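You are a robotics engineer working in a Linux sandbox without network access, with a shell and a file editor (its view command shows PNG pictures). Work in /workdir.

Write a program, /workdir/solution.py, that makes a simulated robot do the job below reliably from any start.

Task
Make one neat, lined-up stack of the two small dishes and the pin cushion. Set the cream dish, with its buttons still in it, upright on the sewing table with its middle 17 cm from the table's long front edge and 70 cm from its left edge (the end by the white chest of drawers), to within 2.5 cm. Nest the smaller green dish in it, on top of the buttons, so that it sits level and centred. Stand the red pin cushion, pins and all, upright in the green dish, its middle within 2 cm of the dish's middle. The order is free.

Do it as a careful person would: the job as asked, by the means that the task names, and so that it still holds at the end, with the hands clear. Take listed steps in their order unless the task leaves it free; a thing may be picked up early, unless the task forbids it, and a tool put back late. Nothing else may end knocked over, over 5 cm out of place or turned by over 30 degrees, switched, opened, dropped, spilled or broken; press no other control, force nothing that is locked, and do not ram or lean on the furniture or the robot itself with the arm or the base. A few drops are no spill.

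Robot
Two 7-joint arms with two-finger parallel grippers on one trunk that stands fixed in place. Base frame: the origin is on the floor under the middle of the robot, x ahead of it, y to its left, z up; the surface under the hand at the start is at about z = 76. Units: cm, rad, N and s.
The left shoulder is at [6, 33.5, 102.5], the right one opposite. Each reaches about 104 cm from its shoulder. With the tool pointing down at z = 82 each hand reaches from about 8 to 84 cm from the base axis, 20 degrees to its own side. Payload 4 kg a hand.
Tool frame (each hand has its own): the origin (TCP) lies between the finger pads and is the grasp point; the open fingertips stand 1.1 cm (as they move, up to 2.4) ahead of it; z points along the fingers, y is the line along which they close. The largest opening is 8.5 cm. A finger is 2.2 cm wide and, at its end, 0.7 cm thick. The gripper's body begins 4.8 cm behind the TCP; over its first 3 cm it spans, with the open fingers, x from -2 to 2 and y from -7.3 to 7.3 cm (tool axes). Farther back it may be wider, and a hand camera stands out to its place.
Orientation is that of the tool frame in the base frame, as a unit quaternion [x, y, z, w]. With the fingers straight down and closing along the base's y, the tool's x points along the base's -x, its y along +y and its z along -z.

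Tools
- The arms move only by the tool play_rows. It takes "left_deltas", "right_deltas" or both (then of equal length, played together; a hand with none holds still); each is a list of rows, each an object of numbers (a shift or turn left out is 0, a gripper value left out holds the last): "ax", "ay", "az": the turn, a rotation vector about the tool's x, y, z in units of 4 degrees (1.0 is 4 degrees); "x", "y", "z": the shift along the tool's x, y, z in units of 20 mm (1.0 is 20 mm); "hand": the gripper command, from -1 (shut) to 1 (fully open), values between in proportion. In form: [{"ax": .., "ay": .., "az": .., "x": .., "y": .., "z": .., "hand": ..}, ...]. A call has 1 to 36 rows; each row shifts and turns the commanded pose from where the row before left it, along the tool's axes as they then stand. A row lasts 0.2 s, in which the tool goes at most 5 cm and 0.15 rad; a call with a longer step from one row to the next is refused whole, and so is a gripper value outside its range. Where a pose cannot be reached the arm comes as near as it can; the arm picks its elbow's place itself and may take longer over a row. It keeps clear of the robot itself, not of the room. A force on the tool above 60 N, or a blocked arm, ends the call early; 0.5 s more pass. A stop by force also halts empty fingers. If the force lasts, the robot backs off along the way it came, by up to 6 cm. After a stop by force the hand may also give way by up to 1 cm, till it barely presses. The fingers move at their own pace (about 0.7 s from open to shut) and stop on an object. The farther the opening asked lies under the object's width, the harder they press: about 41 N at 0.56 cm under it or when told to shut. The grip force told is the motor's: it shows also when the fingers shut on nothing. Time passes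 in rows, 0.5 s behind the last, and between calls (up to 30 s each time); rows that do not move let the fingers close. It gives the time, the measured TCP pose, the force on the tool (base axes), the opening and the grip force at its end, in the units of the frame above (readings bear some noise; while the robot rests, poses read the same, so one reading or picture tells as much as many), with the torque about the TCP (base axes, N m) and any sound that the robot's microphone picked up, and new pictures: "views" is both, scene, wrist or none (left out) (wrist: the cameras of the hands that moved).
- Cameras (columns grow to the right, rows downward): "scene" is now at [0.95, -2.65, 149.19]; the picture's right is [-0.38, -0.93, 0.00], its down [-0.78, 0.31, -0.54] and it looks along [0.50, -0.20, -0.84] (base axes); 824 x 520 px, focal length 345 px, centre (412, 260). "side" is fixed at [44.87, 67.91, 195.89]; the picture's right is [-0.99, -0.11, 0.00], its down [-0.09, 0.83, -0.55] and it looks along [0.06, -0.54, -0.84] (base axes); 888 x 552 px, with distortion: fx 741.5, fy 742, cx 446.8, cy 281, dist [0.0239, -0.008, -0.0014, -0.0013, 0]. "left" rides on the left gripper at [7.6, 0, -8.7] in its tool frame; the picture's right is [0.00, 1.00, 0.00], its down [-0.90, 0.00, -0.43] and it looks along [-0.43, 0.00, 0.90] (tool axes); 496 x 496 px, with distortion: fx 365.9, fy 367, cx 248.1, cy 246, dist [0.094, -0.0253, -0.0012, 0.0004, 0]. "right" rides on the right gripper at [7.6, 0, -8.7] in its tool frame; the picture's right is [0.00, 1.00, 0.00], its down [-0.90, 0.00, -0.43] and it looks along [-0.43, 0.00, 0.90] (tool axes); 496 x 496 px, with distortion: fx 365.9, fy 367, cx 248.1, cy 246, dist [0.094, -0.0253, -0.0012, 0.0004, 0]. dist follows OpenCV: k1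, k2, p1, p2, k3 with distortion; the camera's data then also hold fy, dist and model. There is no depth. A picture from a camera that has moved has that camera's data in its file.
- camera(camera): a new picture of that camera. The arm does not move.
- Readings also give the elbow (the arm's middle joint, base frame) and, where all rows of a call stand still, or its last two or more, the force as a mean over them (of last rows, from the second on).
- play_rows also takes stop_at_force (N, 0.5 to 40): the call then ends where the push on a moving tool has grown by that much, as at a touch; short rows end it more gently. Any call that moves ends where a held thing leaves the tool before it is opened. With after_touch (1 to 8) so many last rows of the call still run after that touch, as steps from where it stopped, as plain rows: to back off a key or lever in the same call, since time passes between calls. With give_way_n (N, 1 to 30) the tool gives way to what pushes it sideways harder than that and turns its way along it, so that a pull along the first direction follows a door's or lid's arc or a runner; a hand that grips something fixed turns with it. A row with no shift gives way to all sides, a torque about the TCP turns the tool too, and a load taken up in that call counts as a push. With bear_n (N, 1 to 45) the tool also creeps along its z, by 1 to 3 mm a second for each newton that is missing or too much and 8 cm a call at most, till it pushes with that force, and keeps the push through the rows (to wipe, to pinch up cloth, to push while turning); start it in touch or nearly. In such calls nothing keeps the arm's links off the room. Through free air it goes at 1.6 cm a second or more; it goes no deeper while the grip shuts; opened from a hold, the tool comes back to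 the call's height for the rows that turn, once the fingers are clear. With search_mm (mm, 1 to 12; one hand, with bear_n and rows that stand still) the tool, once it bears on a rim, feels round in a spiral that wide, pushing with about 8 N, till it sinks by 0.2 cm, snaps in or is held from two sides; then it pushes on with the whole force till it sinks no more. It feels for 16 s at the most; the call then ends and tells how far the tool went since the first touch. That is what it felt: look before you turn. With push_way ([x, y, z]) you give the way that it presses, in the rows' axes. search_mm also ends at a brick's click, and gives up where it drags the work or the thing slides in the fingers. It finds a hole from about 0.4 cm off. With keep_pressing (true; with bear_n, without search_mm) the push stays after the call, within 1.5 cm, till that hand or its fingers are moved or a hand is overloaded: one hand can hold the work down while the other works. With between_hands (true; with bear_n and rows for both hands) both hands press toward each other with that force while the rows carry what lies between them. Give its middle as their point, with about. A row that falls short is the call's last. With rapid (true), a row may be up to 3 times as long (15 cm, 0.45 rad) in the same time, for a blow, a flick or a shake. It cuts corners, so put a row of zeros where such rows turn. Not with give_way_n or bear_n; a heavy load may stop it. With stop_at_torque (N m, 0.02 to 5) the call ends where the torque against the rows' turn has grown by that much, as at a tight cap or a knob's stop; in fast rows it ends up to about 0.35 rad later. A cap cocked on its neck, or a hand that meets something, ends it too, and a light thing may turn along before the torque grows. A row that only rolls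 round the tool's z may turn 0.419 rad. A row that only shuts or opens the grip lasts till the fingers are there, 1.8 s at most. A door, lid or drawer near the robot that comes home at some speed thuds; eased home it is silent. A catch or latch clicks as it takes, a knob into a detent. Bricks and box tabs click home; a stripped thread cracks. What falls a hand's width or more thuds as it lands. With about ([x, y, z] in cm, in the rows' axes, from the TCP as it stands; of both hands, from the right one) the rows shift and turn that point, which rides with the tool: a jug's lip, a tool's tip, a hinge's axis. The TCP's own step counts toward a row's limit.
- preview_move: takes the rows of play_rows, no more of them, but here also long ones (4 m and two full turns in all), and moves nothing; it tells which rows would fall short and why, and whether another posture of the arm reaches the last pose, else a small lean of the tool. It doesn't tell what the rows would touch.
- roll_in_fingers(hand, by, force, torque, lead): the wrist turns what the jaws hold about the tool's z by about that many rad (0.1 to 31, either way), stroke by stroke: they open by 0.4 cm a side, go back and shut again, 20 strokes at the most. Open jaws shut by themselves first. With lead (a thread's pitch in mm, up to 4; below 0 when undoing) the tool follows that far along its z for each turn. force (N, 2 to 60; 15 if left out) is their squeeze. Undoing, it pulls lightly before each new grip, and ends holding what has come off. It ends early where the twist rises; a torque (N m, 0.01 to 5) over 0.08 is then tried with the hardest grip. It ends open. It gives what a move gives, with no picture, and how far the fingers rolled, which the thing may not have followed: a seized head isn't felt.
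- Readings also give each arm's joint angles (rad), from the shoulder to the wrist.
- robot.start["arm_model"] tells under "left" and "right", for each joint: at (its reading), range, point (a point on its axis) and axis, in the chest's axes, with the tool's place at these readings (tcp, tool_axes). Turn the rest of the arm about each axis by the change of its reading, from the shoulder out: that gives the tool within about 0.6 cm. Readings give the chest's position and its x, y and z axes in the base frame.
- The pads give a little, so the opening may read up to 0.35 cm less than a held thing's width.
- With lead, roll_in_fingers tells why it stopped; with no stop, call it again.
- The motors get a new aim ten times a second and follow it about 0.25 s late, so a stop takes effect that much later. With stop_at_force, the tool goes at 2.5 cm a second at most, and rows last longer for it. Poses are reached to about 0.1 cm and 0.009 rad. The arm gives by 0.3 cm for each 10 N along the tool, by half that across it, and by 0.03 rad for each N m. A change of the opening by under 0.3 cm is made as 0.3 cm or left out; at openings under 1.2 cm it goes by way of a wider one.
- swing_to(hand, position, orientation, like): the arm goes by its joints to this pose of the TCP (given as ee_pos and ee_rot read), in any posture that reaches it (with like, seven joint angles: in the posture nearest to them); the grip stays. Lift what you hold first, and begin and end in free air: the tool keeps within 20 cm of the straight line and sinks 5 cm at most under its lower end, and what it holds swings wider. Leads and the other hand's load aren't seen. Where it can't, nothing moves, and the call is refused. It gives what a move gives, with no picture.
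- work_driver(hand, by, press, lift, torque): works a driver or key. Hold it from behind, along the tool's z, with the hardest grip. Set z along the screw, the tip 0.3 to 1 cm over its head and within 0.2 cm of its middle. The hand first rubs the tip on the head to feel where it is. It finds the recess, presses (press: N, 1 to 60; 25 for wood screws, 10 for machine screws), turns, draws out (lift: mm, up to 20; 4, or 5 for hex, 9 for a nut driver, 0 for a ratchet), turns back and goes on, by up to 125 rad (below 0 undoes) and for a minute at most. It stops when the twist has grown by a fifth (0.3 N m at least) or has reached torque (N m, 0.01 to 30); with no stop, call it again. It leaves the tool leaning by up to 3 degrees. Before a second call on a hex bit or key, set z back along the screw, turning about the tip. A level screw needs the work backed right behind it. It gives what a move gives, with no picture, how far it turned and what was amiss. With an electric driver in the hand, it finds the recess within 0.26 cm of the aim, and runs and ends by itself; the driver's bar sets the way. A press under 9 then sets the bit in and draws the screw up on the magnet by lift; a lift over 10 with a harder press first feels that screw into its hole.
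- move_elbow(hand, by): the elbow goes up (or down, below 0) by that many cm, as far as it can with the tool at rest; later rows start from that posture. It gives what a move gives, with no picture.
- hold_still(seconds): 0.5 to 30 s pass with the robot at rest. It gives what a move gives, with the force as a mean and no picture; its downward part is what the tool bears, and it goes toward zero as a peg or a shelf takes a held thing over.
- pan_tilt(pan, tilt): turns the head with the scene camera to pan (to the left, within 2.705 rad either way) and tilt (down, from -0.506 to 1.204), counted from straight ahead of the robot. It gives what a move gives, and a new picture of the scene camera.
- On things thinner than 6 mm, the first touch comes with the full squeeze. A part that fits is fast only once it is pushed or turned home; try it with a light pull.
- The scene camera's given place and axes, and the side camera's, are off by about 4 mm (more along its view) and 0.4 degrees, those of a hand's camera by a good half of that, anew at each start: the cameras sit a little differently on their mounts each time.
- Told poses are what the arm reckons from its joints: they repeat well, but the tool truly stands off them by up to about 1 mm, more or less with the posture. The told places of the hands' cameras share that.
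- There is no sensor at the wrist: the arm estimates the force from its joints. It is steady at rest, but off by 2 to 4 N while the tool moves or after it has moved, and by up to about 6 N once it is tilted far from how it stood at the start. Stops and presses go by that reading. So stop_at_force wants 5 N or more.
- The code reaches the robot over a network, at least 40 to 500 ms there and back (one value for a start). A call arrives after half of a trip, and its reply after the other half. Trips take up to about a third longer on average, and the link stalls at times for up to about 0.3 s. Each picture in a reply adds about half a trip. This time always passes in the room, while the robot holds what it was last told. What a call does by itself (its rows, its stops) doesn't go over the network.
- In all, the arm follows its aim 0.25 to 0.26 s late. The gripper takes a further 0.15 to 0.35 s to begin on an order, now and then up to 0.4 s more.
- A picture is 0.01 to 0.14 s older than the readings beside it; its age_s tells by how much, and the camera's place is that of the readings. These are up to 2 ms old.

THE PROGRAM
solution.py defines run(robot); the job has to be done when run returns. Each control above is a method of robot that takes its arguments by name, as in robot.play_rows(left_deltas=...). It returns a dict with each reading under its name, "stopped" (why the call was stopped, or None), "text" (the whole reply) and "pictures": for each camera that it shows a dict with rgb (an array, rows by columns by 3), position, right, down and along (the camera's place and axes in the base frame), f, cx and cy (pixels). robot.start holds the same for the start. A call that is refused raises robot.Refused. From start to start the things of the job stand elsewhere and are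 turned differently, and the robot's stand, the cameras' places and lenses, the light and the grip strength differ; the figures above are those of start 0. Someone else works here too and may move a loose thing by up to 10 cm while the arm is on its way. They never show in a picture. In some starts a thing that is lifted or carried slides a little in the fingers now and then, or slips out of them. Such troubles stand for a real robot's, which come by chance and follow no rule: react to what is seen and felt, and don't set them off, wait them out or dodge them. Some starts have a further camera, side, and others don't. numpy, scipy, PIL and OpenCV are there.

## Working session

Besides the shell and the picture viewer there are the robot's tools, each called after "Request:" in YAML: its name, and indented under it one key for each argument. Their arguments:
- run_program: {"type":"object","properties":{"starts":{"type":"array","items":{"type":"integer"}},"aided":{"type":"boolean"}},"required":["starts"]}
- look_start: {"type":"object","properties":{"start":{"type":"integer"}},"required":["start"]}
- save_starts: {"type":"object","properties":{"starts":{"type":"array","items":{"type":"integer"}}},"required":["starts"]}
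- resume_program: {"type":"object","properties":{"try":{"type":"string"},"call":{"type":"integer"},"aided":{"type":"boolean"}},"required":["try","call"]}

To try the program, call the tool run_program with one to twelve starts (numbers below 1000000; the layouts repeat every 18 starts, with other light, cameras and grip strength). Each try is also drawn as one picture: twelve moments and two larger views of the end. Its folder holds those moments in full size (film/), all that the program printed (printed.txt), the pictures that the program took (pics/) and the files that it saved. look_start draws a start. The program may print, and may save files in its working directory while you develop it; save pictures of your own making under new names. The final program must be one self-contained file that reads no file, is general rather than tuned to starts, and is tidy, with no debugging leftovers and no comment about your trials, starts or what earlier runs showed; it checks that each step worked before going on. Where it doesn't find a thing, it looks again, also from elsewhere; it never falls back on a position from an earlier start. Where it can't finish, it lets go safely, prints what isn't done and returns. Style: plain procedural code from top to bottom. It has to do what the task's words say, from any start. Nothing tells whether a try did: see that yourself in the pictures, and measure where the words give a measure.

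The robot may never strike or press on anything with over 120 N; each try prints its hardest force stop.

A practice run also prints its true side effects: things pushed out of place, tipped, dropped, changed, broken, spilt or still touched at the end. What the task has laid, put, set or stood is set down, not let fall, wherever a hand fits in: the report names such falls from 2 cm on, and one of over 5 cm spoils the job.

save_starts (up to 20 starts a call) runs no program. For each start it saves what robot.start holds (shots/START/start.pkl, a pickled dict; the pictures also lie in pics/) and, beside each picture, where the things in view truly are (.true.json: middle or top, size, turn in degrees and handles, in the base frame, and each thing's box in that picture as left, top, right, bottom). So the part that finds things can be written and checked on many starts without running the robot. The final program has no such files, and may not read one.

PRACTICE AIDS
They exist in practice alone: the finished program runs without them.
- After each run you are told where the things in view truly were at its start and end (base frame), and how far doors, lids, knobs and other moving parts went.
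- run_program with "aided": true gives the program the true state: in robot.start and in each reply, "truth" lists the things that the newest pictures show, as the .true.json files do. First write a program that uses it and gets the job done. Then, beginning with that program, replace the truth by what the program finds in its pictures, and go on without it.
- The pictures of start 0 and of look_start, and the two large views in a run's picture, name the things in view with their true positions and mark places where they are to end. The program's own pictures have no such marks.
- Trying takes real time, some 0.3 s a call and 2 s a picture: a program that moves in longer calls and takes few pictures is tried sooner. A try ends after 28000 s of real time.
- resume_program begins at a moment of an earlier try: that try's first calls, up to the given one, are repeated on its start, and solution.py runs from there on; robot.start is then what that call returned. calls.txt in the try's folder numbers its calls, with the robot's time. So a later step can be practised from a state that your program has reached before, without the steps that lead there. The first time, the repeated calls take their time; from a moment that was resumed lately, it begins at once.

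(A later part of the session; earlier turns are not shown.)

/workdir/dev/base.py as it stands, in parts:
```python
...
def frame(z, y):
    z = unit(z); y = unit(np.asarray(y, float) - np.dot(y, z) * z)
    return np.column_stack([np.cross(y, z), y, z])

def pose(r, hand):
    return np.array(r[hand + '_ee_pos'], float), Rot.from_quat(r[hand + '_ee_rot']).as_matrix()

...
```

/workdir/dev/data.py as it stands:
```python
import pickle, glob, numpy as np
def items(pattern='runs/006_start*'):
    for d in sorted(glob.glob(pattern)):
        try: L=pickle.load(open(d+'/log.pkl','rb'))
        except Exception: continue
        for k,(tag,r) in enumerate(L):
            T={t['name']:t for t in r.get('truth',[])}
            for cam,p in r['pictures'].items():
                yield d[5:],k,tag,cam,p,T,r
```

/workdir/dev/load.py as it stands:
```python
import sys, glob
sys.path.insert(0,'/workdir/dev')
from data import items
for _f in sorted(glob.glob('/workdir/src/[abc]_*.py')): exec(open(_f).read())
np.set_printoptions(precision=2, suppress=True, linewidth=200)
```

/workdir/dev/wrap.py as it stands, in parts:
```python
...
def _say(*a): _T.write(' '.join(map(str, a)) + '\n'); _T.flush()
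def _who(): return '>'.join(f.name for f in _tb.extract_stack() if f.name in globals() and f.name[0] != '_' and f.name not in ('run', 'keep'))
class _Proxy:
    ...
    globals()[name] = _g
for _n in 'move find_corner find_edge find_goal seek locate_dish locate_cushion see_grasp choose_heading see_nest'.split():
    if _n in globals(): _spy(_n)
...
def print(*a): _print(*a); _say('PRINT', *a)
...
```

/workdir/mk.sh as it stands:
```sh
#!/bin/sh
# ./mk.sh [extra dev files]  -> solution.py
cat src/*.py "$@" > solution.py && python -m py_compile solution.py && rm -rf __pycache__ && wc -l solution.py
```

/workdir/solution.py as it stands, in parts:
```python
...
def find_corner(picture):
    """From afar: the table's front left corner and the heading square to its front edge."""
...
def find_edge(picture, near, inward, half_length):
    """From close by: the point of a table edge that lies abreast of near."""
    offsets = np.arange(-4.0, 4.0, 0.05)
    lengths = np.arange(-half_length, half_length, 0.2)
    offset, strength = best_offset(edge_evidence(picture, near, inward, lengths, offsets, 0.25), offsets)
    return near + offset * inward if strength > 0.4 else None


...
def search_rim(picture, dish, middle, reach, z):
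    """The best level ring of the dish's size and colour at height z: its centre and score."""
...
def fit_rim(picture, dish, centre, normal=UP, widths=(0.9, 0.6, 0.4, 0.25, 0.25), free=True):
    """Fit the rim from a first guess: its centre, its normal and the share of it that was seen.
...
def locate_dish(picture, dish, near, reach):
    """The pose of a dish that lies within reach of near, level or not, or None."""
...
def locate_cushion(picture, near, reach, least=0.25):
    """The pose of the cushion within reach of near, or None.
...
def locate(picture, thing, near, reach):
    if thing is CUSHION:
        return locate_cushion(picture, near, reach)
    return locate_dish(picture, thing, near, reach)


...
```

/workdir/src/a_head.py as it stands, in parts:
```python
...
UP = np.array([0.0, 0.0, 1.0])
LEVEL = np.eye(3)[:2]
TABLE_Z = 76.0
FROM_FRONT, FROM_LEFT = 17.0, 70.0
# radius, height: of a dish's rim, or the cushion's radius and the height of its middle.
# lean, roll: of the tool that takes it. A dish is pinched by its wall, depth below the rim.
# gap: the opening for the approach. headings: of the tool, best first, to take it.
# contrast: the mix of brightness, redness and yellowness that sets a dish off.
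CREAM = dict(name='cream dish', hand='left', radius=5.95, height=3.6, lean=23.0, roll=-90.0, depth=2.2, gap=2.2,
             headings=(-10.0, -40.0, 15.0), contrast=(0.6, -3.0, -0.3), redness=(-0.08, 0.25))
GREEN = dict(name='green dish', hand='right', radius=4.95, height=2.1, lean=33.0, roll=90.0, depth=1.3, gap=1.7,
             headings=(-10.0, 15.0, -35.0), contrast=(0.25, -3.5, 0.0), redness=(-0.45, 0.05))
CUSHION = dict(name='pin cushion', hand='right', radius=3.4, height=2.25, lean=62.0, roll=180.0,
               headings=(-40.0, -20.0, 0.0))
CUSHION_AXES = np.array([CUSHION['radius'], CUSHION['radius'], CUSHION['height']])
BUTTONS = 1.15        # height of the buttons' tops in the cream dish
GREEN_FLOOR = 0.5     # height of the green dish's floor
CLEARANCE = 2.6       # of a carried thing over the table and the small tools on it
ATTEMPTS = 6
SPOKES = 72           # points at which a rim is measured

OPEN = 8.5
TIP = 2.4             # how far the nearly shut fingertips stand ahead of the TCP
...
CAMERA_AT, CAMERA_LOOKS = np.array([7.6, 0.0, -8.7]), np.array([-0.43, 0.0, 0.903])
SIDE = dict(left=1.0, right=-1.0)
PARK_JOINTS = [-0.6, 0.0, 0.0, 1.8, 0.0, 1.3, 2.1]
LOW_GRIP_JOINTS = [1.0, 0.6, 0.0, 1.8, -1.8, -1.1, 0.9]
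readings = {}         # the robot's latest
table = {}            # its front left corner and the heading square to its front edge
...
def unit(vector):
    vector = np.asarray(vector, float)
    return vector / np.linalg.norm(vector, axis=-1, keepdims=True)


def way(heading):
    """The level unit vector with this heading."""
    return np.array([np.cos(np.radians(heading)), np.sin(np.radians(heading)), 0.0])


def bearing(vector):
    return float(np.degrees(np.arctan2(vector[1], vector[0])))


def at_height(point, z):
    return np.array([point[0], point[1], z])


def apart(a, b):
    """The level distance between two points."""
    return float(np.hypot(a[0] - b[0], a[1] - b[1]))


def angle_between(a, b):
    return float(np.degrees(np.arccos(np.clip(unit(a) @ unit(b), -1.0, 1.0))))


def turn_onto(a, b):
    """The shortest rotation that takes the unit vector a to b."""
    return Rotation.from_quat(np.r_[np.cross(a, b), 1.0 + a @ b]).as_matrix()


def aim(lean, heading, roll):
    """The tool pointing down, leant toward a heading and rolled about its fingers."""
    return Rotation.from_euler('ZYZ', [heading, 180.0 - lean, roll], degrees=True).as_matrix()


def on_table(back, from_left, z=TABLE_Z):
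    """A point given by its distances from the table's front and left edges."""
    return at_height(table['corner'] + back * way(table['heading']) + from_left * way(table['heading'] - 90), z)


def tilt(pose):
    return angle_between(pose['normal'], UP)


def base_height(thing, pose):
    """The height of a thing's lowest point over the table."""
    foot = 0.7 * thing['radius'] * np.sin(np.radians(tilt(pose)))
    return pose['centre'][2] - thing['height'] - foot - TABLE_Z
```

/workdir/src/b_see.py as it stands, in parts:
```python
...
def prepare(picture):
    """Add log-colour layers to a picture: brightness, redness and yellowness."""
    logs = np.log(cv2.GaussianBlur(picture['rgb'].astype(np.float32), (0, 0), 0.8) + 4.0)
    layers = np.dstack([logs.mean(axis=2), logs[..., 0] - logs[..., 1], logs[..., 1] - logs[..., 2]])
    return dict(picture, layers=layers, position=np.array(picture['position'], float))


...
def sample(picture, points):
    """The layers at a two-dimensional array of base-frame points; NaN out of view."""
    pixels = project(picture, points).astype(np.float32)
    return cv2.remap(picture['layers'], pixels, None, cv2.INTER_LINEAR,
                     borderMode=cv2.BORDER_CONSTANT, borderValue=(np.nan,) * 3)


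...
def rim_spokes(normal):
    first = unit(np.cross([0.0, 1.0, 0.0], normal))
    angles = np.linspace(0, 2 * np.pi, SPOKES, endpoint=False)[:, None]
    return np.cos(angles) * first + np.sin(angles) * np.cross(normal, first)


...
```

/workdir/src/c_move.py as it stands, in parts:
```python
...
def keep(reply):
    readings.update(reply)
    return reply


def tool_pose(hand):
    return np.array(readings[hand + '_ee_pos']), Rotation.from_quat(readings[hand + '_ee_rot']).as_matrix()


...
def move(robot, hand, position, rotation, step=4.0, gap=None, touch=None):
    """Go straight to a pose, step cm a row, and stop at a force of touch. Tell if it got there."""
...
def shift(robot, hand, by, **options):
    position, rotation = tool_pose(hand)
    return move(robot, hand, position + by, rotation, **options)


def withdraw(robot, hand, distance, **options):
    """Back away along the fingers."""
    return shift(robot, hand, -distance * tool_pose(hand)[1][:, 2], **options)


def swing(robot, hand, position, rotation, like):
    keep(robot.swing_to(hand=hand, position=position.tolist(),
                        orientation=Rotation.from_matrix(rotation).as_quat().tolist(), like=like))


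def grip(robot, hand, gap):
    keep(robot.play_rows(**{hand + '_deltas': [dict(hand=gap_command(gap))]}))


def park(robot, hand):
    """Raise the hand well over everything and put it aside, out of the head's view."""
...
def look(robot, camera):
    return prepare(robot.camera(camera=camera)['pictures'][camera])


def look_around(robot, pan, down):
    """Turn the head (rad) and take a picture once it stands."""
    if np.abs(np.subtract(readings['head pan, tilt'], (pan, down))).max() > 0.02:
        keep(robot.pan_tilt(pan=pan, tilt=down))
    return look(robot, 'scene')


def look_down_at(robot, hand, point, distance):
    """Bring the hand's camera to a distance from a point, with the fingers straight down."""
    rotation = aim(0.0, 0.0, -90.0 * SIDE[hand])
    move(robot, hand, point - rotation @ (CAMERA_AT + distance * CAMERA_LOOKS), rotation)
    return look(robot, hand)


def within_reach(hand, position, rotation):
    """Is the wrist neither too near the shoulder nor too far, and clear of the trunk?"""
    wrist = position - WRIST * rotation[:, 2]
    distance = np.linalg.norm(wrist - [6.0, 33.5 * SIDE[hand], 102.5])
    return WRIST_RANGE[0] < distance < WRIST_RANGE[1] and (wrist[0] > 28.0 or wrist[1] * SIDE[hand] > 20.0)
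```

```bash
cd /workdir && cat > src/b_track.py <<'EOF'


# ---------------------------------------------------------------- a thing in the fingers

def outline_view(picture, position, rotation):
    """A hand's picture with its place in the tool's frame and the strength of its edges as the layer."""
    slopes = np.array(np.gradient(picture['layers'][..., :2] * np.float32([1.0, 2.0]), axis=(0, 1)))
    strength = np.sqrt((slopes ** 2).sum(axis=(0, 3)))
    axes = {name: rotation.T @ picture[name] for name in ('right', 'down', 'along')}
    return dict(picture, position=rotation.T @ (picture['position'] - position), **axes,
                layers=cv2.GaussianBlur(strength / (strength + 0.04), (0, 0), 1.5))


def surface_points(thing, pose):
    """Points on the inside of a dish or on the top of the cushion, ring by ring."""
    if thing is CUSHION:
        radii = np.linspace(0.1, 0.97, 30) * thing['radius']
        heights = thing['height'] * np.sqrt(1.0 - (radii / thing['radius']) ** 2)
    else:
        radii = thing['radius'] + np.r_[np.arange(0.2, -0.7, -0.05), np.arange(-0.7, -4.5, -0.2)]
        wall = (radii - thing['radius'] + 0.5) / np.tan(np.radians(thing['lean']))
        heights = np.clip(wall, thing['floor'] - thing['height'], 0.0)
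    rings = radii[:, None, None] * rim_spokes(pose['normal']) + heights[:, None, None] * pose['normal']
    return pose['centre'] + rings


def behind_fingers(points, gap):
    """Which tool-frame points the fingers hide from the hand's camera."""
    share = np.minimum((CAMERA_AT[0] - 1.5) / np.maximum(CAMERA_AT[0] - points[..., 0], 1e-3), 1.0)
    y, z = share * np.abs(points[..., 1]), CAMERA_AT[2] + share * (points[..., 2] - CAMERA_AT[2])
    beside = (y > gap / 2 - 0.5) & (y < gap / 2 + 1.8 + 1.5 * np.maximum(-z, 0.0))
    return (points[..., 0] < 1.8) & (z < TIP + 0.5) & beside


def follow_slide(thing, first, view, down, gap):
    """How a held thing has slid and turned since its first view, by matching that view's edges.

    All is in the tool's frame. Give the thing's pose and how well it matches, up to 1.
    """
    points = surface_points(thing, first)
    pattern = sample(first['view'], points)
    shown = np.isfinite(pattern) & ~behind_fingers(points, gap)
    points, pattern = points[shown][None], pattern[shown]
    pivot = first['centre'] if thing is CUSHION else np.array([0.0, 0.0, TIP - 0.5])

    def moved(change, spots):
        return pivot + change[:3] + (spots - pivot) @ Rotation.from_rotvec(change[3:] / 5.0).as_matrix().T

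    def match(change):
        edges = sample(view, moved(change, points))[0]
        seen = np.isfinite(edges)
        likeness = np.corrcoef(pattern[seen], edges[seen])[0, 1] if seen.mean() > 0.6 else 0.0
        return likeness - 0.02 * np.linalg.norm(change)

    # Between the pads it can slide along the tool's x and z, turn about y and droop about x.
    slope = unit(down * [1.0, 0.0, 1.0])
    axis = 1 if thing is CUSHION else 0
    change = max((np.r_[slide * slope, turn * np.eye(3)[axis]] for slide in np.arange(-0.2, 2.5, 0.1)
                  for turn in np.arange(-1.5, 1.6, 0.25)), key=match)
    steps = np.vstack([np.zeros(6), np.eye(6)[[0, 2, 3, 4]], -np.eye(6)[[0, 2, 3, 4]]])
    for size in (0.2,) * 4 + (0.1,) * 4 + (0.05,) * 3:
        change = max(change + size * steps, key=match)
    centre = moved(change, first['centre'])
    return dict(centre=centre, normal=moved(change, first['centre'] + first['normal']) - centre,
                score=match(change), first=first)
EOF
python - <<'EOF'
s=open('/workdir/src/a_head.py').read()
s=s.replace("radius=5.95, height=3.6,","radius=5.95, height=3.6, floor=1.1,").replace("radius=4.95, height=2.1,","radius=4.95, height=2.1, floor=0.5,")
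open('/workdir/src/a_head.py','w').write(s)
EOF
cat > dev/t_track.py <<'EOF'
exec(open('/workdir/dev/load.py').read())
import time
def tool(p):
    z=np.array([-.4295,0,.9031]); d=np.array([-.9031,0,-.4295])
    R=np.column_stack([p['right'],p['down'],p['along']])@np.array([[0,1,0],d,z]); return p['position']-R@CAMERA_AT,R
first=None; last=None
for run,k,tag,cam,p,T,r in items(sys.argv[1] if len(sys.argv)>1 else 'runs/00[67]_start*'):
    if 'cream held' in tag or ('cream' in tag and 'see_grasp' in tag): th,name,dz=CREAM,'button dish',1.8
    elif 'green held' in tag or ('green' in tag and 'see_grasp' in tag): th,name,dz=GREEN,'pin dish',1.05
    elif tag in('cushion gripped','cushion held') or ('cushion' in tag and 'see_grasp' in tag): th,name,dz=CUSHION,'pin cushion',0
    else: first=None; continue
    t,R=tool(p); V=outline_view(prepare(p),t,R); c=R.T@(np.array(T[name]['centre'])+UP*dz-t)
    if first is None:
        first=dict(centre=c,normal=R.T@UP,view=V); print('\n',run[-6:],name[:8],end=': '); continue
    t0=time.time(); f=follow_slide(th,first,V,-R.T@UP,6.5 if th is CUSHION else .6)
    print('%.2f/%.2f(%.2f) e%.2f t%.0f/%d |'%(np.linalg.norm(f['centre']-first['centre']),np.linalg.norm(c-first['centre']),f['score'],np.linalg.norm(f['centre']-c),angle_between(R@f['normal'],UP),T[name]['tilt']),end=' ')
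print(time.time()-t0)
EOF
python dev/t_track.py
```

```text
 start1 button d: 0.26/0.09(0.90) e0.21 t0/3 | 0.16/0.15(0.86) e0.22 t1/2 | 
 start1 pin dish: 0.02/0.20(0.80) e0.19 t1/1 | 0.02/0.17(0.76) e0.17 t1/1 | 0.05/0.19(0.75) e0.17 t0/1 | 
 start1 pin cush: 0.00/0.03(0.96) e0.03 t0/0 | 0.00/0.11(0.96) e0.11 t0/0 | 0.00/0.07(0.94) e0.07 t0/0 | 0.00/0.17(0.93) e0.17 t0/0 | 0.00/0.16(0.93) e0.16 t0/0 | 0.00/0.21(0.93) e0.21 t0/0 | 
 start2 button d: 0.05/0.13(0.89) e0.16 t0/1 | 0.10/0.13(0.85) e0.16 t0/1 | 
 start2 pin dish: 0.02/0.18(0.79) e0.20 t0/2 | 0.05/0.09(0.79) e0.12 t0/1 | 0.05/0.20(0.77) e0.20 t0/1 | 
 start2 pin cush: 0.00/0.10(0.94) e0.10 t0/0 | 0.00/0.08(0.94) e0.08 t0/0 | 0.00/0.13(0.91) e0.13 t0/0 | 0.00/0.17(0.91) e0.17 t0/0 | 0.00/0.22(0.90) e0.22 t0/0 | 0.00/0.19(0.90) e0.19 t0/0 | 
 start3 button d: 0.19/5.21(0.44) e5.11 t6/0 | 
 start3 button d: 0.11/0.05(0.92) e0.15 t0/1 | 0.10/0.08(0.89) e0.11 t0/1 | 
 start3 pin dish: 3.68/6.58(0.51) e6.69 t22/0 | 
 start3 pin dish: 0.05/0.06(0.64) e0.06 t1/3 | 0.05/0.07(0.57) e0.05 t1/3 | 0.21/0.19(0.62) e0.05 t3/1 | 
 start3 pin cush: 0.10/0.05(0.89) e0.05 t1/0 | 0.10/0.08(0.88) e0.14 t1/0 | 0.00/0.10(0.93) e0.10 t0/0 | 0.09/0.27(0.84) e0.24 t2/0 | 0.10/0.27(0.86) e0.28 t1/0 | 0.10/0.27(0.85) e0.28 t0/0 | 
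 start4 button d: 0.00/0.07(0.87) e0.07 t1/1 | 0.10/0.09(0.78) e0.14 t0/1 | 
 start4 pin dish: 0.11/0.12(0.68) e0.11 t1/1 | 0.05/0.11(0.68) e0.09 t0/1 | 0.06/0.15(0.68) e0.12 t1/1 | 
 start4 pin cush: 0.00/0.05(0.96) e0.05 t0/0 | 0.05/0.06(0.92) e0.05 t3/1 | 0.00/0.11(0.89) e0.11 t3/1 | 0.00/0.15(0.88) e0.15 t3/1 | 0.05/0.18(0.88) e0.15 t2/1 | 0.00/0.11(0.87) e0.11 t3/1 | 
 start6 button d: 0.05/0.06(0.97) e0.04 t0/1 | 0.10/0.08(0.93) e0.10 t0/1 | 
 start6 pin dish: 0.05/0.17(0.79) e0.17 t1/1 | 0.07/0.08(0.77) e0.13 t1/1 | 0.00/0.10(0.76) e0.10 t1/0 | 
 start6 pin cush: 0.00/0.08(0.95) e0.08 t0/0 | 0.00/0.07(0.94) e0.07 t0/0 | 0.00/0.17(0.91) e0.17 t0/0 | 0.00/0.21(0.91) e0.21 t0/0 | 0.00/0.23(0.90) e0.23 t0/0 | 0.00/0.26(0.90) e0.26 t1/1 | 
 start7 button d: 0.68/1.09(0.60) e0.41 t6/2 | 1.30/1.04(0.56) e0.26 t1/1 | 
 start7 pin dish: 0.60/5.40(0.26) e5.08 t1/6 | 
 start7 pin dish: 0.02/0.31(0.76) e0.32 t0/5 | 0.02/0.29(0.77) e0.30 t0/6 | 0.15/0.25(0.78) e0.29 t1/5 | 
 start7 pin cush: 0.00/0.03(0.95) e0.03 t0/0 | 0.00/0.02(0.94) e0.02 t0/0 | 0.00/0.15(0.95) e0.15 t0/0 | 0.20/0.45(0.77) e0.37 t8/4 | 0.20/0.42(0.77) e0.34 t8/4 | 0.17/0.47(0.78) e0.49 t5/4 | 
 start7 button d: 0.05/0.07(0.96) e0.12 t1/1 | 0.07/0.21(0.68) e0.24 t3/1 | 0.46/0.25(0.65) e0.21 t9/1 | 0.41/0.22(0.65) e0.19 t10/0 | 0.30/0.29(0.65) e0.03 t2/1 | 0.61/0.18(0.66) e0.43 t7/2 | 0.30/0.21(0.64) e0.13 t3/3 | 0.46/0.30(0.62) e0.17 t9/2 | 0.35/0.29(0.63) e0.13 t5/5 | 0.51/0.24(0.64) e0.30 t9/1 | 
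 start7 pin dish: 0.06/0.00(0.85) e0.06 t1/1 | 0.22/0.14(0.74) e0.19 t3/3 | 0.24/0.23(0.80) e0.28 t2/1 | 0.16/0.41(0.80) e0.41 t1/1 | 0.21/0.34(0.80) e0.34 t3/2 | 0.16/0.36(0.81) e0.34 t2/1 | 0.07971644401550293
```

```bash
cd /workdir && python - <<'EOF'
s=open('src/b_track.py').read()
i=s.index("        radii = thing['radius'] + np.r_"); j=s.index("    rings = ")
s=s[:i]+'''        radii = thing['radius'] + np.arange(-0.8, 0.35, 0.04)
        heights = np.zeros_like(radii)
'''+s[j:]
s=s.replace("Points on the inside of a dish or","Points about the rim of a dish or")
open('src/b_track.py','w').write(s)
EOF
python dev/t_track.py | grep -v cush
```

```text
 start1 button d: 0.27/0.09(0.81) e0.22 t1/3 | 0.21/0.15(0.78) e0.27 t1/2 | 
 start1 pin dish: 0.02/0.20(0.84) e0.19 t1/1 | 0.06/0.17(0.82) e0.17 t1/1 | 0.10/0.19(0.79) e0.19 t1/1 | 
 start2 button d: 0.10/0.13(0.76) e0.19 t0/1 | 0.10/0.13(0.72) e0.16 t1/1 | 
 start2 pin dish: 0.04/0.18(0.88) e0.21 t1/2 | 0.02/0.09(0.88) e0.11 t0/1 | 0.11/0.20(0.82) e0.26 t0/1 | 
 start3 button d: 3.31/5.21(0.48) e4.69 t17/0 | 
 start3 button d: 0.11/0.05(0.82) e0.15 t0/1 | 0.10/0.08(0.81) e0.11 t1/1 | 
 start3 pin dish: 3.34/6.58(0.58) e6.31 t19/0 | 
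 start3 pin dish: 0.05/0.06(0.64) e0.08 t1/3 | 0.05/0.07(0.48) e0.05 t1/3 | 0.53/0.19(0.50) e0.36 t8/1 | 
 start4 button d: 0.00/0.07(0.69) e0.07 t1/1 | 0.21/0.09(0.54) e0.22 t0/1 | 
 start4 pin dish: 0.10/0.12(0.84) e0.11 t0/1 | 0.10/0.11(0.85) e0.08 t1/1 | 0.10/0.15(0.80) e0.10 t1/1 | 
 start6 button d: 0.05/0.06(0.93) e0.04 t0/1 | 0.10/0.08(0.89) e0.10 t1/1 | 
 start6 pin dish: 0.12/0.17(0.85) e0.20 t1/1 | 0.04/0.08(0.83) e0.10 t1/1 | 0.05/0.10(0.79) e0.07 t1/0 | 
 start7 button d: 1.25/1.09(0.67) e0.18 t0/2 | 1.30/1.04(0.59) e0.26 t1/1 | 
 start7 pin dish: 1.04/5.40(0.12) e4.68 t6/6 | 
 start7 pin dish: 0.06/0.31(0.73) e0.31 t1/5 | 0.10/0.29(0.75) e0.30 t0/6 | 0.15/0.25(0.76) e0.29 t1/5 | 
 start7 button d: 0.05/0.07(0.91) e0.12 t1/1 | 0.35/0.21(0.78) e0.16 t1/1 | 0.35/0.25(0.78) e0.10 t1/1 | 0.35/0.22(0.71) e0.14 t0/0 | 0.40/0.29(0.76) e0.12 t1/1 | 0.45/0.18(0.76) e0.28 t2/2 | 0.40/0.21(0.71) e0.21 t3/3 | 0.45/0.30(0.75) e0.16 t3/2 | 0.45/0.29(0.74) e0.18 t5/5 | 0.45/0.24(0.75) e0.24 t1/1 | 
 start7 pin dish: 0.05/0.00(0.90) e0.05 t0/1 | 0.23/0.14(0.76) e0.20 t4/3 | 0.24/0.23(0.71) e0.28 t2/1 | 0.16/0.41(0.74) e0.41 t1/1 | 0.21/0.34(0.75) e0.35 t3/2 | 0.16/0.36(0.76) e0.34 t2/1 | 0.07747292518615723
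```

```bash
cd /workdir && python - <<'EOF'
s=open('src/a_head.py').read()
s=s.replace("BUTTONS = 1.15        # height of the buttons' tops in the cream dish\nGREEN_FLOOR = 0.5     # height of the green dish's floor\n","")
s=s.replace("ATTEMPTS = 6\n","ATTEMPTS = 8          # at each step\n")
s=s.replace("# lean, roll:","# floor: the height of what the next thing stands on, which in the cream dish is the buttons.\n# lean, roll:")
s=s.replace("# gap: the opening for the approach.","# gap, loose: the openings for the approach and for letting go.\n#")
s=s.replace("depth=2.2, gap=2.2,\n             headings","depth=2.2,\n             gap=2.2, loose=1.8, headings").replace("depth=1.3, gap=1.7,\n             headings","depth=1.3,\n             gap=1.7, loose=1.0, headings")
s=s.replace("roll=180.0,\n               headings","roll=180.0,\n               loose=7.6, headings")
open('src/a_head.py','w').write(s)
s=open('src/b_track.py').read()
s=s.replace("""    return dict(centre=centre, normal=moved(change, first['centre'] + first['normal']) - centre,
                score=match(change), first=first)""","""    normal = moved(change, first['centre'] + first['normal']) - centre
    if thing is CUSHION or angle_between(normal, first['normal']) < 4.0:
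        normal = first['normal']
    return dict(centre=centre, normal=normal, score=match(change), first=first)""")
open('src/b_track.py','w').write(s)
s=open('src/c_move.py').read()
s=s.replace('''def look_down_at(robot, hand, point, distance):''','''def look_down_at(robot, hand, point, distance, heading=0.0):''').replace('''    rotation = aim(0.0, 0.0, -90.0 * SIDE[hand])
    move(robot, hand, point''','''    rotation = aim(0.0, heading, -90.0 * SIDE[hand])
    move(robot, hand, point''')
open('src/c_move.py','w').write(s)
EOF
cat > src/d_find.py <<'EOF'


# ---------------------------------------------------------------- finding things

def find_goal(robot):
    """Measure the table's edges: roughly with the head's camera, then closely with a hand's."""
    for index, (pan, down) in enumerate(((0.45, 0.95), (0.25, 1.05), (0.7, 0.85), (0.0, 0.9))):
        found = find_corner(look_around(robot, pan, down))
        if found is None:
            continue
        table['corner'], table['heading'] = found
        inward, rightward = way(table['heading']), way(table['heading'] - 90.0)
        distance = 36.0 + 3.0 * index
        pictures = [look_down_at(robot, 'left', on_table(14.0, along), distance) for along in (4.0, 12.0)]
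        left = find_edge(pictures, on_table(14.0, 0.0), rightward)
        pictures = [look_down_at(robot, 'left', on_table(back, 48.0), distance) for back in (14.0, 6.0)]
        front = find_edge(pictures, on_table(0.0, 53.0), inward)
        park(robot, 'left')
        if left is not None and front is not None:
            table['corner'] = left + ((front - left) @ inward) * inward
            return on_table(FROM_FRONT, FROM_LEFT)
    raise RuntimeError("the table's edges were not found")


def glance(picture, thing, near, reach):
    """Where a thing stands on the table in a picture from afar, or None."""
    near = at_height(near, TABLE_Z + thing['height'])
    if thing is CUSHION:
        return locate_cushion(picture, near, reach)
    pose = fit_rim(picture, thing, search_rim(picture, thing, near, reach, near[2])[0], UP, LEVEL)
    return pose if pose['share'] > 0.7 else None


def seek(robot, thing):
    """Find a thing anywhere on the table: with the head's camera, else with the hand's."""
    for pan, down in (HEAD_AHEAD, (0.35, 0.75), (-0.35, 0.95)):
        pose = glance(look_around(robot, pan, down), thing, on_table(38.0, 70.0), (34.0, 50.0))
        if pose is not None:
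            return pose
    for back, along in ((20.0, 70.0), (40.0, 55.0), (40.0, 78.0)):
        spot = on_table(back, along, TABLE_Z + thing['height'])
        pose = locate(look_down_at(robot, thing['hand'], spot, 42.0), thing, spot, 25.0)
        if pose is not None:
            break
    park(robot, thing['hand'])
    if pose is None:
        raise RuntimeError('the %s was not found' % thing['name'])
    return pose


def settled(thing, pose):
    """A pose that is all but flat on the table, made exactly so."""
    if tilt(pose) < 3.0 and abs(base_height(thing, pose)) < 0.7:
        return dict(pose, centre=at_height(pose['centre'], TABLE_Z + thing['height']), normal=UP)
    return pose


def see_stack(picture, near):
    """The poses of the cream dish and of what lies in or on it; None for what is not seen there."""
    cream = locate_dish(picture, CREAM, near, 12.0)
    if cream is None:
        return None, None, None
    seat = cream['centre'] + (CREAM['floor'] + GREEN['height'] - CREAM['height']) * cream['normal']
    green = fit_rim(picture, GREEN, seat, cream['normal'], LEVEL, widths=(0.6, 0.35, 0.25))
    cushion = locate_cushion(picture, at_height(seat, TABLE_Z + STACK_FLOOR + CUSHION['height']), 0.0, least=0.12)
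    if green['share'] < (0.8 if cushion is None else 0.55):
        green = locate_dish(picture, GREEN, seat + UP, 6.0)
    near_cream = [pose if pose is not None and apart(pose['centre'], seat) < 5.0 else None for pose in (green, cushion)]
    return (settled(CREAM, cream), *near_cream)


def survey(robot, goal):
    """Find the cream dish and, once it is near its place, look into it from above."""
    rough = seek(robot, CREAM)
    if apart(rough['centre'], goal) > 14.0:
        return rough, None, None
    for distance, heading in ((30.0, WORK_HEADING), (34.0, WORK_HEADING - 45.0), (34.0, WORK_HEADING - 90.0)):
        stack = see_stack(look_down_at(robot, 'right', rough['centre'], distance, heading), rough['centre'])
        if stack[0] is not None:
            break
    park(robot, 'right')
    if stack[0] is None:
        raise RuntimeError('the cream dish cannot be made out')
    return stack
EOF
cat > src/e_take.py <<'EOF'


# ---------------------------------------------------------------- taking and carrying

def grasp_pose(thing, pose, heading):
    """The tool's pose for pinching a dish's near wall, or for taking the cushion under its pins."""
    slope = turn_onto(UP, pose['normal'])
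    rotation = slope @ aim(thing['lean'], heading, thing['roll'])
    along = rotation[:, 2]
    if thing is CUSHION:
        return pose['centre'] + 0.35 * UP - 0.7 * along, rotation
    tip = pose['centre'] - (thing['radius'] - 0.1) * slope @ way(heading) + thing['depth'] * along
    outer_tip = tip[2] - (thing['gap'] / 2 + 0.7) * np.hypot(along[0], along[1])
    too_low = max(0.0, TABLE_Z + 0.2 - outer_tip)
    return tip - (TIP - too_low / along[2]) * along, rotation


def choose_heading(thing, pose, wanted, stack=None):
    """The heading nearest to the wanted one that the arm reaches, with the fingers clear of the stack."""
    for heading in sorted(np.arange(-45.0, 126.0, 5.0) * -SIDE[thing['hand']], key=lambda h: abs(h - wanted)):
        position, rotation = grasp_pose(thing, pose, heading)
        needed = CREAM['radius'] + (6.0 if thing is CUSHION else 2.2)
        clear = stack is None or all(apart(position - back * way(heading), stack) > needed for back in (0.0, 3.0, 6.0))
        if clear and within_reach(thing['hand'], position, rotation):
            return float(heading)
    raise RuntimeError('the %s is out of reach' % thing['name'])


def in_tool(hand, pose):
    position, rotation = tool_pose(hand)
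    return dict(centre=rotation.T @ (pose['centre'] - position), normal=rotation.T @ pose['normal'])


def in_base(hand, grasp):
    position, rotation = tool_pose(hand)
    return dict(centre=position + rotation @ grasp['centre'], normal=rotation @ grasp['normal'])


def holding_pose(thing, grasp, centre, heading):
    """The tool's pose that holds a thing level with its centre at a place."""
    rotation = aim(thing['lean'], heading, thing['roll'])
    rotation = turn_onto(rotation @ grasp['normal'], UP) @ rotation
    return centre - rotation @ grasp['centre'], rotation


def holds(thing):
    """Do the fingers press on something as wide as this thing?"""
    narrowest, widest = (4.5, 7.6) if thing is CUSHION else (0.3, 1.1)
    return readings[thing['hand'] + '_gripper_force'] > 1.5 and narrowest < readings[thing['hand'] + '_finger_gap'] < widest


def see_grasp(robot, thing, first):
    """How a thing sits in the fingers now, or None if it has left them."""
    hand = thing['hand']
    if not holds(thing):
        return None
    position, rotation = tool_pose(hand)
    view = outline_view(look(robot, hand), position, rotation)
    return follow_slide(thing, first, view, -UP @ rotation, readings[hand + '_finger_gap'])


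def slid(grasp, since):
    return float(np.linalg.norm(grasp['centre'] - since['centre']))


def close_in_on_dish(robot, dish, pose, heading):
    """Bring the open fingers astride the wall, looking anew on the way. Give the dish's pose, or None."""
    hand = dish['hand']
    for back, gap, leeway in ((20.0, OPEN, 3.0), (10.0, OPEN, 1.5), (3.5, dish['gap'], 0.4)):
        for _ in range(3):
            position, rotation = grasp_pose(dish, pose, heading)
            move(robot, hand, position - back * rotation[:, 2], rotation, gap=gap)
            seen = locate_dish(look(robot, hand), dish, pose['centre'], 12.0)
            if seen is None:
                return None
            change, pose = apart(seen['centre'], pose['centre']), settled(dish, seen)
            if change < leeway:
                break
            if back < 10.0 and change > 1.5:
                withdraw(robot, hand, 6.0)
        else:
            return None
    if not move(robot, hand, *grasp_pose(dish, pose, heading), step=0.5, touch=8.0):
        return None
    seen = fit_rim(look(robot, hand), dish, pose['centre'], pose['normal'], widths=(0.5, 0.35, 0.25))
    return pose if seen['share'] > 0.35 and apart(seen['centre'], pose['centre']) < 0.8 else None


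def close_in_on_cushion(robot, pose, heading):
    """Slide the open fingers round the cushion, under its pins. Give its pose, or None."""
    swing(robot, 'right', np.array([52.0, -6.0, TABLE_Z + 27.0]), aim(CUSHION['lean'], -20.0, CUSHION['roll']), LOW_GRIP_JOINTS)
    in_dish = base_height(CUSHION, pose) > 1.0
    entry = aim(CUSHION['lean'], heading, 0.0)[:, 2] if in_dish else way(heading)
    for back, up, leeway in ((16.0, 14.0, 3.0), (13.0, 7.0, 1.5), (8.0, 1.0, 0.5)):
        for _ in range(3):
            position, rotation = grasp_pose(CUSHION, pose, heading)
            move(robot, 'right', position - back * entry + up * UP, rotation, gap=OPEN)
            seen = locate_cushion(look(robot, 'right'), pose['centre'], 12.0, least=0.15)
            if seen is None:
                return None
            change, pose = apart(seen['centre'], pose['centre']), seen
            if change < leeway:
                break
            if change > 2.0:
                shift(robot, 'right', (14.0 - up) * UP)
        else:
            return None
    position, rotation = grasp_pose(CUSHION, pose, heading)
    if not (move(robot, 'right', position - 6.0 * entry, rotation, gap=CUSHION['loose'] if in_dish else OPEN)
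            and move(robot, 'right', position, rotation, step=0.5, touch=8.0)):
        return None
    seen = locate_cushion(look(robot, 'right'), pose['centre'], 0.0, least=0.1)
    return pose if seen is not None and apart(seen['centre'], pose['centre']) < 1.2 else None


def close_fingers(robot, thing, pose):
    """Grip a thing. Give its pose in the tool's frame with the first view of it, or None."""
    hand = thing['hand']
    for gap in (6.1, 5.7, 5.3) if thing is CUSHION else (0.0,):
        grip(robot, hand, gap)
        if readings[hand + '_gripper_force'] > 5.0:
            break
    if not holds(thing):
        return None
    picture = look(robot, hand)
    if thing is not CUSHION:
        # The fingers draw the dish to their middle as they shut.
        seen = fit_rim(picture, thing, pose['centre'], pose['normal'], np.eye(3), widths=(0.6, 0.35, 0.25))
        if seen['share'] > 0.4 and apart(seen['centre'], pose['centre']) < 0.8:
            pose = dict(pose, centre=at_height(seen['centre'], pose['centre'][2]))
    return dict(in_tool(hand, pose), view=outline_view(picture, *tool_pose(hand)))


def take(robot, thing, pose, heading):
    """Grip a thing and lift it. Give how it sits in the fingers, or None with the fingers clear."""
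    if thing is CUSHION:
        pose = close_in_on_cushion(robot, pose, heading)
    else:
        pose = close_in_on_dish(robot, thing, pose, heading)
    if pose is None:
        print('The %s is not where it was; looking for it again.' % thing['name'])
        back_off(robot, thing)
        return None
    first, grasp = close_fingers(robot, thing, pose), None
    if first is not None:
        shift(robot, thing['hand'], CLEARANCE * UP, step=0.5)
        grasp = see_grasp(robot, thing, first)
    if grasp is not None and slid(grasp, first) < 0.7:
        return grasp
    print('The %s is not held well; taking it anew.' % thing['name'])
    if grasp is not None:
        lower(robot, thing, grasp, base_height(thing, pose))
    let_go(robot, thing)
    return None


def carry(robot, thing, grasp, place, base, heading, leg=7.0):
    """Carry a thing level till its base is that high over a place, making up for slides after each leg.

    Give how it sits in the fingers then, or None if it has left them or had to be put down.
    """
    hand = thing['hand']
    start, first_heading = in_base(hand, grasp)['centre'], bearing(tool_pose(hand)[1][:, 2])
    end = at_height(place, TABLE_Z + base + thing['height'])
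    legs = int(np.ceil(max(apart(start, end) / leg, abs(heading - first_heading) / 25.0, 1e-3)))
    for done in np.arange(1, legs + 1) / legs:
        centre = at_height(start + done * (end - start), end[2])
        facing = first_heading + done * (heading - first_heading)
        for _ in range(4):
            sunk = end[2] - in_base(hand, grasp)['centre'][2]
            if sunk > 0.5:
                shift(robot, hand, sunk * UP, step=1.0)
            arrived = holds(thing) and move(robot, hand, *holding_pose(thing, grasp, centre, facing), step=1.5)
            before, grasp = grasp, see_grasp(robot, thing, grasp['first'])
            if grasp is None:
                print('The %s has slipped out; taking it anew.' % thing['name'])
                return None
            if arrived and slid(grasp, before) < 0.4:
                break
        else:
            print('The %s cannot be carried on; putting it down.' % thing['name'])
            lower(robot, thing, grasp, 0.0)
            return None
    return grasp


def lower(robot, thing, grasp, base):
    """Lower a held thing gently till its base is that high, or till it touches."""
    drop = base_height(thing, in_base(thing['hand'], grasp)) - base
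    if drop > 0.0:
        shift(robot, thing['hand'], -drop * UP, step=0.3, touch=7.0)


def back_off(robot, thing):
    """Draw the fingers clear of a thing."""
    if thing is CUSHION:
        withdraw(robot, thing['hand'], 6.0, step=0.6)
        withdraw(robot, thing['hand'], 3.0, step=2.0, gap=OPEN)
    else:
        withdraw(robot, thing['hand'], 3.0, step=0.4)
        withdraw(robot, thing['hand'], 5.0, step=2.0)


def let_go(robot, thing):
    """Open only as far as frees the thing, and back off."""
    grip(robot, thing['hand'], thing['loose'])
    back_off(robot, thing)
EOF
rm src/d_job.py
cat > src/f_job.py <<'EOF'


# ---------------------------------------------------------------- the steps

def wanted_heading(thing, failures):
    return table['heading'] + thing['headings'][failures // 2 % len(thing['headings'])]


def placing_heading(thing, place, base):
    """Near the robot, a hand works from its own side."""
    pose = dict(centre=at_height(place, TABLE_Z + base + thing['height']), normal=UP)
    return choose_heading(thing, pose, -WORK_HEADING * SIDE[thing['hand']])


def set_cream_dish(robot, cream, goal, failures):
    grasp = take(robot, CREAM, cream, choose_heading(CREAM, cream, wanted_heading(CREAM, failures)))
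    if grasp is not None:
        grasp = carry(robot, CREAM, grasp, goal, CLEARANCE, placing_heading(CREAM, goal, 0.0))
        if grasp is not None:
            lower(robot, CREAM, grasp, -0.1)
        let_go(robot, CREAM)
    park(robot, 'left')


def bring_over_stack(robot, thing, grasp, stack, seen_before):
    """Carry a thing low to the stack's side, see if the stack has moved, and go just over its rim to its middle."""
    over = CREAM['height'] + 1.0
    offset = at_height(in_base(thing['hand'], grasp)['centre'] - stack, 0.0)
    distance = CREAM['radius'] + thing['radius'] + (5.0 if thing is CUSHION else 2.5)
    if np.linalg.norm(offset) > distance:
        grasp = carry(robot, thing, grasp, stack + distance * unit(offset), CLEARANCE, placing_heading(thing, stack, over))
        if grasp is None:
            return None
        seen = glance(look_around(robot, *HEAD_AHEAD), CREAM, stack, 12.0)
        if seen is not None and seen_before is not None and apart(seen['centre'], seen_before['centre']) > 0.6:
            stack = stack + seen['centre'] - seen_before['centre']
    return carry(robot, thing, grasp, stack, over, placing_heading(thing, stack, over), leg=5.0)


def nest_green_dish(robot, stack, failures):
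    seen_before = glance(look_around(robot, *HEAD_AHEAD), CREAM, stack, 3.0)
    green = seek(robot, GREEN)
    grasp = take(robot, GREEN, green, choose_heading(GREEN, green, wanted_heading(GREEN, failures), stack))
    if grasp is not None:
        grasp = bring_over_stack(robot, GREEN, grasp, stack, seen_before)
        if grasp is not None:
            # The outer finger does not fit between the walls: the dish slides the last bit as they part.
            position, rotation = tool_pose('right')
            seated = position[2] - base_height(GREEN, in_base('right', grasp)) + CREAM['floor'] + 0.2
            position = at_height(position + 0.3 * way(bearing(rotation[:, 2])), max(seated, TABLE_Z + CREAM['height'] + 2.35))
            move(robot, 'right', position, rotation, step=0.3, touch=7.0)
        let_go(robot, GREEN)
    park(robot, 'right')


def stand_cushion(robot, stack, cushion, failures):
    """Fetch the cushion from the table or, if it is given, shift it within the green dish."""
    seen_before = glance(look_around(robot, *HEAD_AHEAD), CREAM, stack, 3.0)
    if cushion is None:
        cushion = seek(robot, CUSHION)
        heading = choose_heading(CUSHION, cushion, wanted_heading(CUSHION, failures), stack)
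    else:
        heading = placing_heading(CUSHION, cushion['centre'], STACK_FLOOR)
    grasp = take(robot, CUSHION, cushion, heading)
    if grasp is not None:
        held = in_base('right', grasp)['centre']
        if apart(held, stack) > 35.0:
            # Come straight out from beside the machine before turning.
            grasp = carry(robot, CUSHION, grasp, held - 12.0 * way(heading), CLEARANCE, heading)
        if grasp is not None:
            grasp = bring_over_stack(robot, CUSHION, grasp, stack, seen_before)
        if grasp is not None:
            lower(robot, CUSHION, grasp, STACK_FLOOR)
        let_go(robot, CUSHION)
    park(robot, 'right')


def push(robot, rim, radius, place, tip_z):
    """Push a dish's rim toward a place with two fingers set a little apart."""
    heading = bearing(place - rim)
    gap = 0.8 * radius
    behind = np.sqrt(radius ** 2 - (gap / 2) ** 2) + 1.1
    start = at_height(rim - (behind + 1.5) * way(heading), tip_z + 2.0)
    end = at_height(place - behind * way(heading), tip_z + 2.0)
    for hand in sorted(SIDE, key=lambda name: -SIDE[name] * start[1]):
        for roll in (0.0, 180.0):
            rotation = aim(0.0, heading, roll)
            try:
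                swing(robot, hand, start + 20.0 * UP, rotation, PARK_JOINTS)
            except robot.Refused:
                continue
            if (move(robot, hand, start + 7.0 * UP, rotation, gap=gap)
                    and move(robot, hand, start, rotation, step=0.5, touch=8.0)):
                move(robot, hand, end, rotation, step=0.3, touch=12.0)
                shift(robot, hand, -1.5 * way(heading), step=0.5)
            shift(robot, hand, 12.0 * UP, step=2.0)
            park(robot, hand)
            return
    raise RuntimeError('the stack is out of reach')


def next_step(goal, cream, green, cushion):
    """What has to be done next, or None."""
    if green is not None and (apart(green['centre'], cream['centre']) > 0.8 or angle_between(green['normal'], cream['normal']) > 4.0):
        return 'level the green dish'
    if apart(cream['centre'], goal) > 1.5 or tilt(cream) > 4.0:
        return 'set the cream dish' if green is None and cushion is None else 'line up the stack'
    if green is None:
        return 'nest the green dish'
    if cushion is None or apart(cushion['centre'], green['centre']) > 1.4:
        return 'stand the pin cushion'
    return None


def build_stack(robot):
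    """Look at the stack, make one try at the next step, and look again, till all is in place."""
    park(robot, 'left')
    park(robot, 'right')
    goal = find_goal(robot)
    tried = []
    while True:
        cream, green, cushion = survey(robot, goal)
        step = next_step(goal, cream, green, cushion)
        if step is None:
            print('Done: the cream dish is %.1f cm from its place, the green dish %.1f cm and the cushion %.1f cm off centre.'
                  % (apart(cream['centre'], goal), apart(green['centre'], cream['centre']), apart(cushion['centre'], green['centre'])))
            return
        failures = tried.count(step)
        if failures == ATTEMPTS:
            raise RuntimeError('could not %s' % step)
        tried.append(step)
        if step == 'set the cream dish':
            set_cream_dish(robot, cream, goal, failures)
        elif step == 'nest the green dish':
            nest_green_dish(robot, cream['centre'], failures)
        elif step == 'stand the pin cushion':
            stand_cushion(robot, green['centre'], cushion, failures)
        elif step == 'level the green dish':
            push(robot, green['centre'], GREEN['radius'], cream['centre'], TABLE_Z + CREAM['height'] + 0.3)
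        else:
            push(robot, cream['centre'], CREAM['radius'], goal, TABLE_Z + CREAM['height'] - 0.8)


def run(robot):
    keep(robot.start)
    build_stack(robot)
EOF
python - <<'EOF'
s=open('/workdir/src/a_head.py').read()
s=s.replace("CLEARANCE = 2.6","STACK_FLOOR = CREAM['floor'] + GREEN['floor']\nCLEARANCE = 2.6").replace("PARK_JOINTS =","HEAD_AHEAD = (0.0, 0.85)  # pan and tilt, rad\nWORK_HEADING = 85.0   # of the right hand at the stack; the left hand mirrors it\nPARK_JOINTS =")
open('/workdir/src/a_head.py','w').write(s)
s=open('/workdir/dev/wrap.py').read()
s=s.replace("choose_heading see_nest","choose_heading see_stack next_step close_fingers").replace("'_' and f.name not in ('run', 'keep'))","'_' and f.name not in ('run', 'keep', 'build_stack', 'move', 'shift', 'look', 'withdraw'))")
open('/workdir/dev/wrap.py','w').write(s)
EOF
./mk.sh dev/wrap.py; python -m pyflakes solution.py 2>&1 | head
```

```text
972 solution.py
python3.13: No module named pyflakes
```

Request:
run_program:
  starts: [7]
  aided: true

```text
start 7: the program ran to its end; ended at 201 s after 144 calls; force stops 0; side effects: none; picture: runs/008_start7/film.png
truly, at the start (base frame, cm): button dish middle [74.9, 26.1, 77.8], turned -88.0 degrees; sewing table top [33.5, -35.0, 76.0], turned -90.0 degrees; pin dish middle [69.5, -7.8, 77.1], turned -90.0 degrees; pin cushion middle [81.4, -18.5, 78.3], turned -90.0 degrees; jersey swatch middle [54.0, 19.4, 76.0], its own corners [[47.5, 23.5, 76.0], [47.9, 15.0, 76.0], [60.4, 15.3, 76.0], [60.0, 23.8, 76.0]], 100% lying open; fabric offcut middle [54.5, 27.2, 76.1], its own corners [[49.7, 28.2, 76.1], [50.1, 25.8, 76.1], [59.3, 26.3, 76.1], [58.8, 28.8, 76.1]], 100% lying open; fabric offcut middle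 [54.4, 31.1, 76.1], its own corners [[50.0, 33.3, 76.1], [49.8, 30.8, 76.1], [58.8, 29.0, 76.1], [59.0, 31.5, 76.1]], 100% lying open; woven swatch middle [54.5, 8.4, 76.1], its own corners [[48.6, 13.3, 76.1], [47.9, 4.9, 76.1], [60.3, 3.5, 76.1], [61.0, 11.9, 76.1]], 100% lying open; tailors chalk middle [65.3, 24.6, 76.3], turned -60.0 degrees; tailors chalk middle [65.3, 18.5, 76.3], turned -90.0 degrees; needle air button middle [69.6, -29.0, 98.3], slid to -0.0 (shut 0.0, open 0.3); foot pressure dial middle [75.8, -24.3, 101.8], turned to -0.0 degrees (shut -60.0, open 60.0); tweezers middle [63.8, 3.0, 76.4], turned -90.0 degrees; tweezer leg middle [63.2, 3.8, 76.4], turned to -0.0 degrees (shut 0.0, open 5.0); button middle [72.7, 25.3, 76.9], turned 112.0 degrees; lint brush middle [67.1, 6.8, 76.5], turned -85.0 degrees
truly, at the end (base frame, cm): button dish middle [36.5, 4.9, 77.8], turned -164.0 degrees; sewing table top [33.5, -35.0, 76.0], turned -90.0 degrees; pin dish middle [36.6, 4.8, 78.2], turned -2.0 degrees; pin cushion middle [36.9, 4.3, 80.0], turned 46.0 degrees; blue tension dial middle [69.0, -50.1, 102.6], turned to -0.0 degrees (shut -60.0, open 60.0); pedal middle [54.2, -65.0, 79.7], turned to -0.0 degrees (shut 0.0, open 12.0); yellow tension dial middle [69.0, -47.5, 102.6], turned to -0.0 degrees (shut -60.0, open 60.0); green tension dial middle [69.0, -44.9, 102.6], turned to -0.0 degrees (shut -60.0, open 60.0); red tension dial middle [69.0, -42.2, 102.6], turned to -0.0 degrees (shut -60.0, open 60.0); foot control middle [54.2, -65.0, 76.9], turned -90.0 degrees; front cover middle [61.7, -48.0, 78.6], turned to 90.0 degrees (shut 0.0, open 90.0)
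truly, parts that move: needle air button slides from 0 (shut) to 3 (open) mm: -0 at the start, -0 to -0 on the way, -0 at the end; foot pressure dial turns from -60 (shut) to 60 (open) degrees: -0 at the start, -0 to -0 on the way, -0 at the end; tweezer leg turns from 0 (shut) to 5 (open) degrees: -0 at the start, -0 to -0 on the way, -0 at the end; red tension dial turns from -60 (shut) to 60 (open) degrees: -0 at the start, -0 to -0 on the way, -0 at the end; green tension dial turns from -60 (shut) to 60 (open) degrees: -0 at the start, -0 to -0 on the way, -0 at the end; feed dog slides from -3 (shut) to 3 (open) mm: 0 at the start, 0 to 0 on the way, 0 at the end; presser foot slides from -1 (shut) to 5 (open) mm: -0 at the start, -0 to -0 on the way, -0 at the end; yellow tension dial turns from -60 (shut) to 60 (open) degrees: -0 at the start, -0 to -0 on the way, -0 at the end
Done: the cream dish is 0.1 cm from its place, the green dish 0.1 cm and the cushion 1.0 cm off centre.
```

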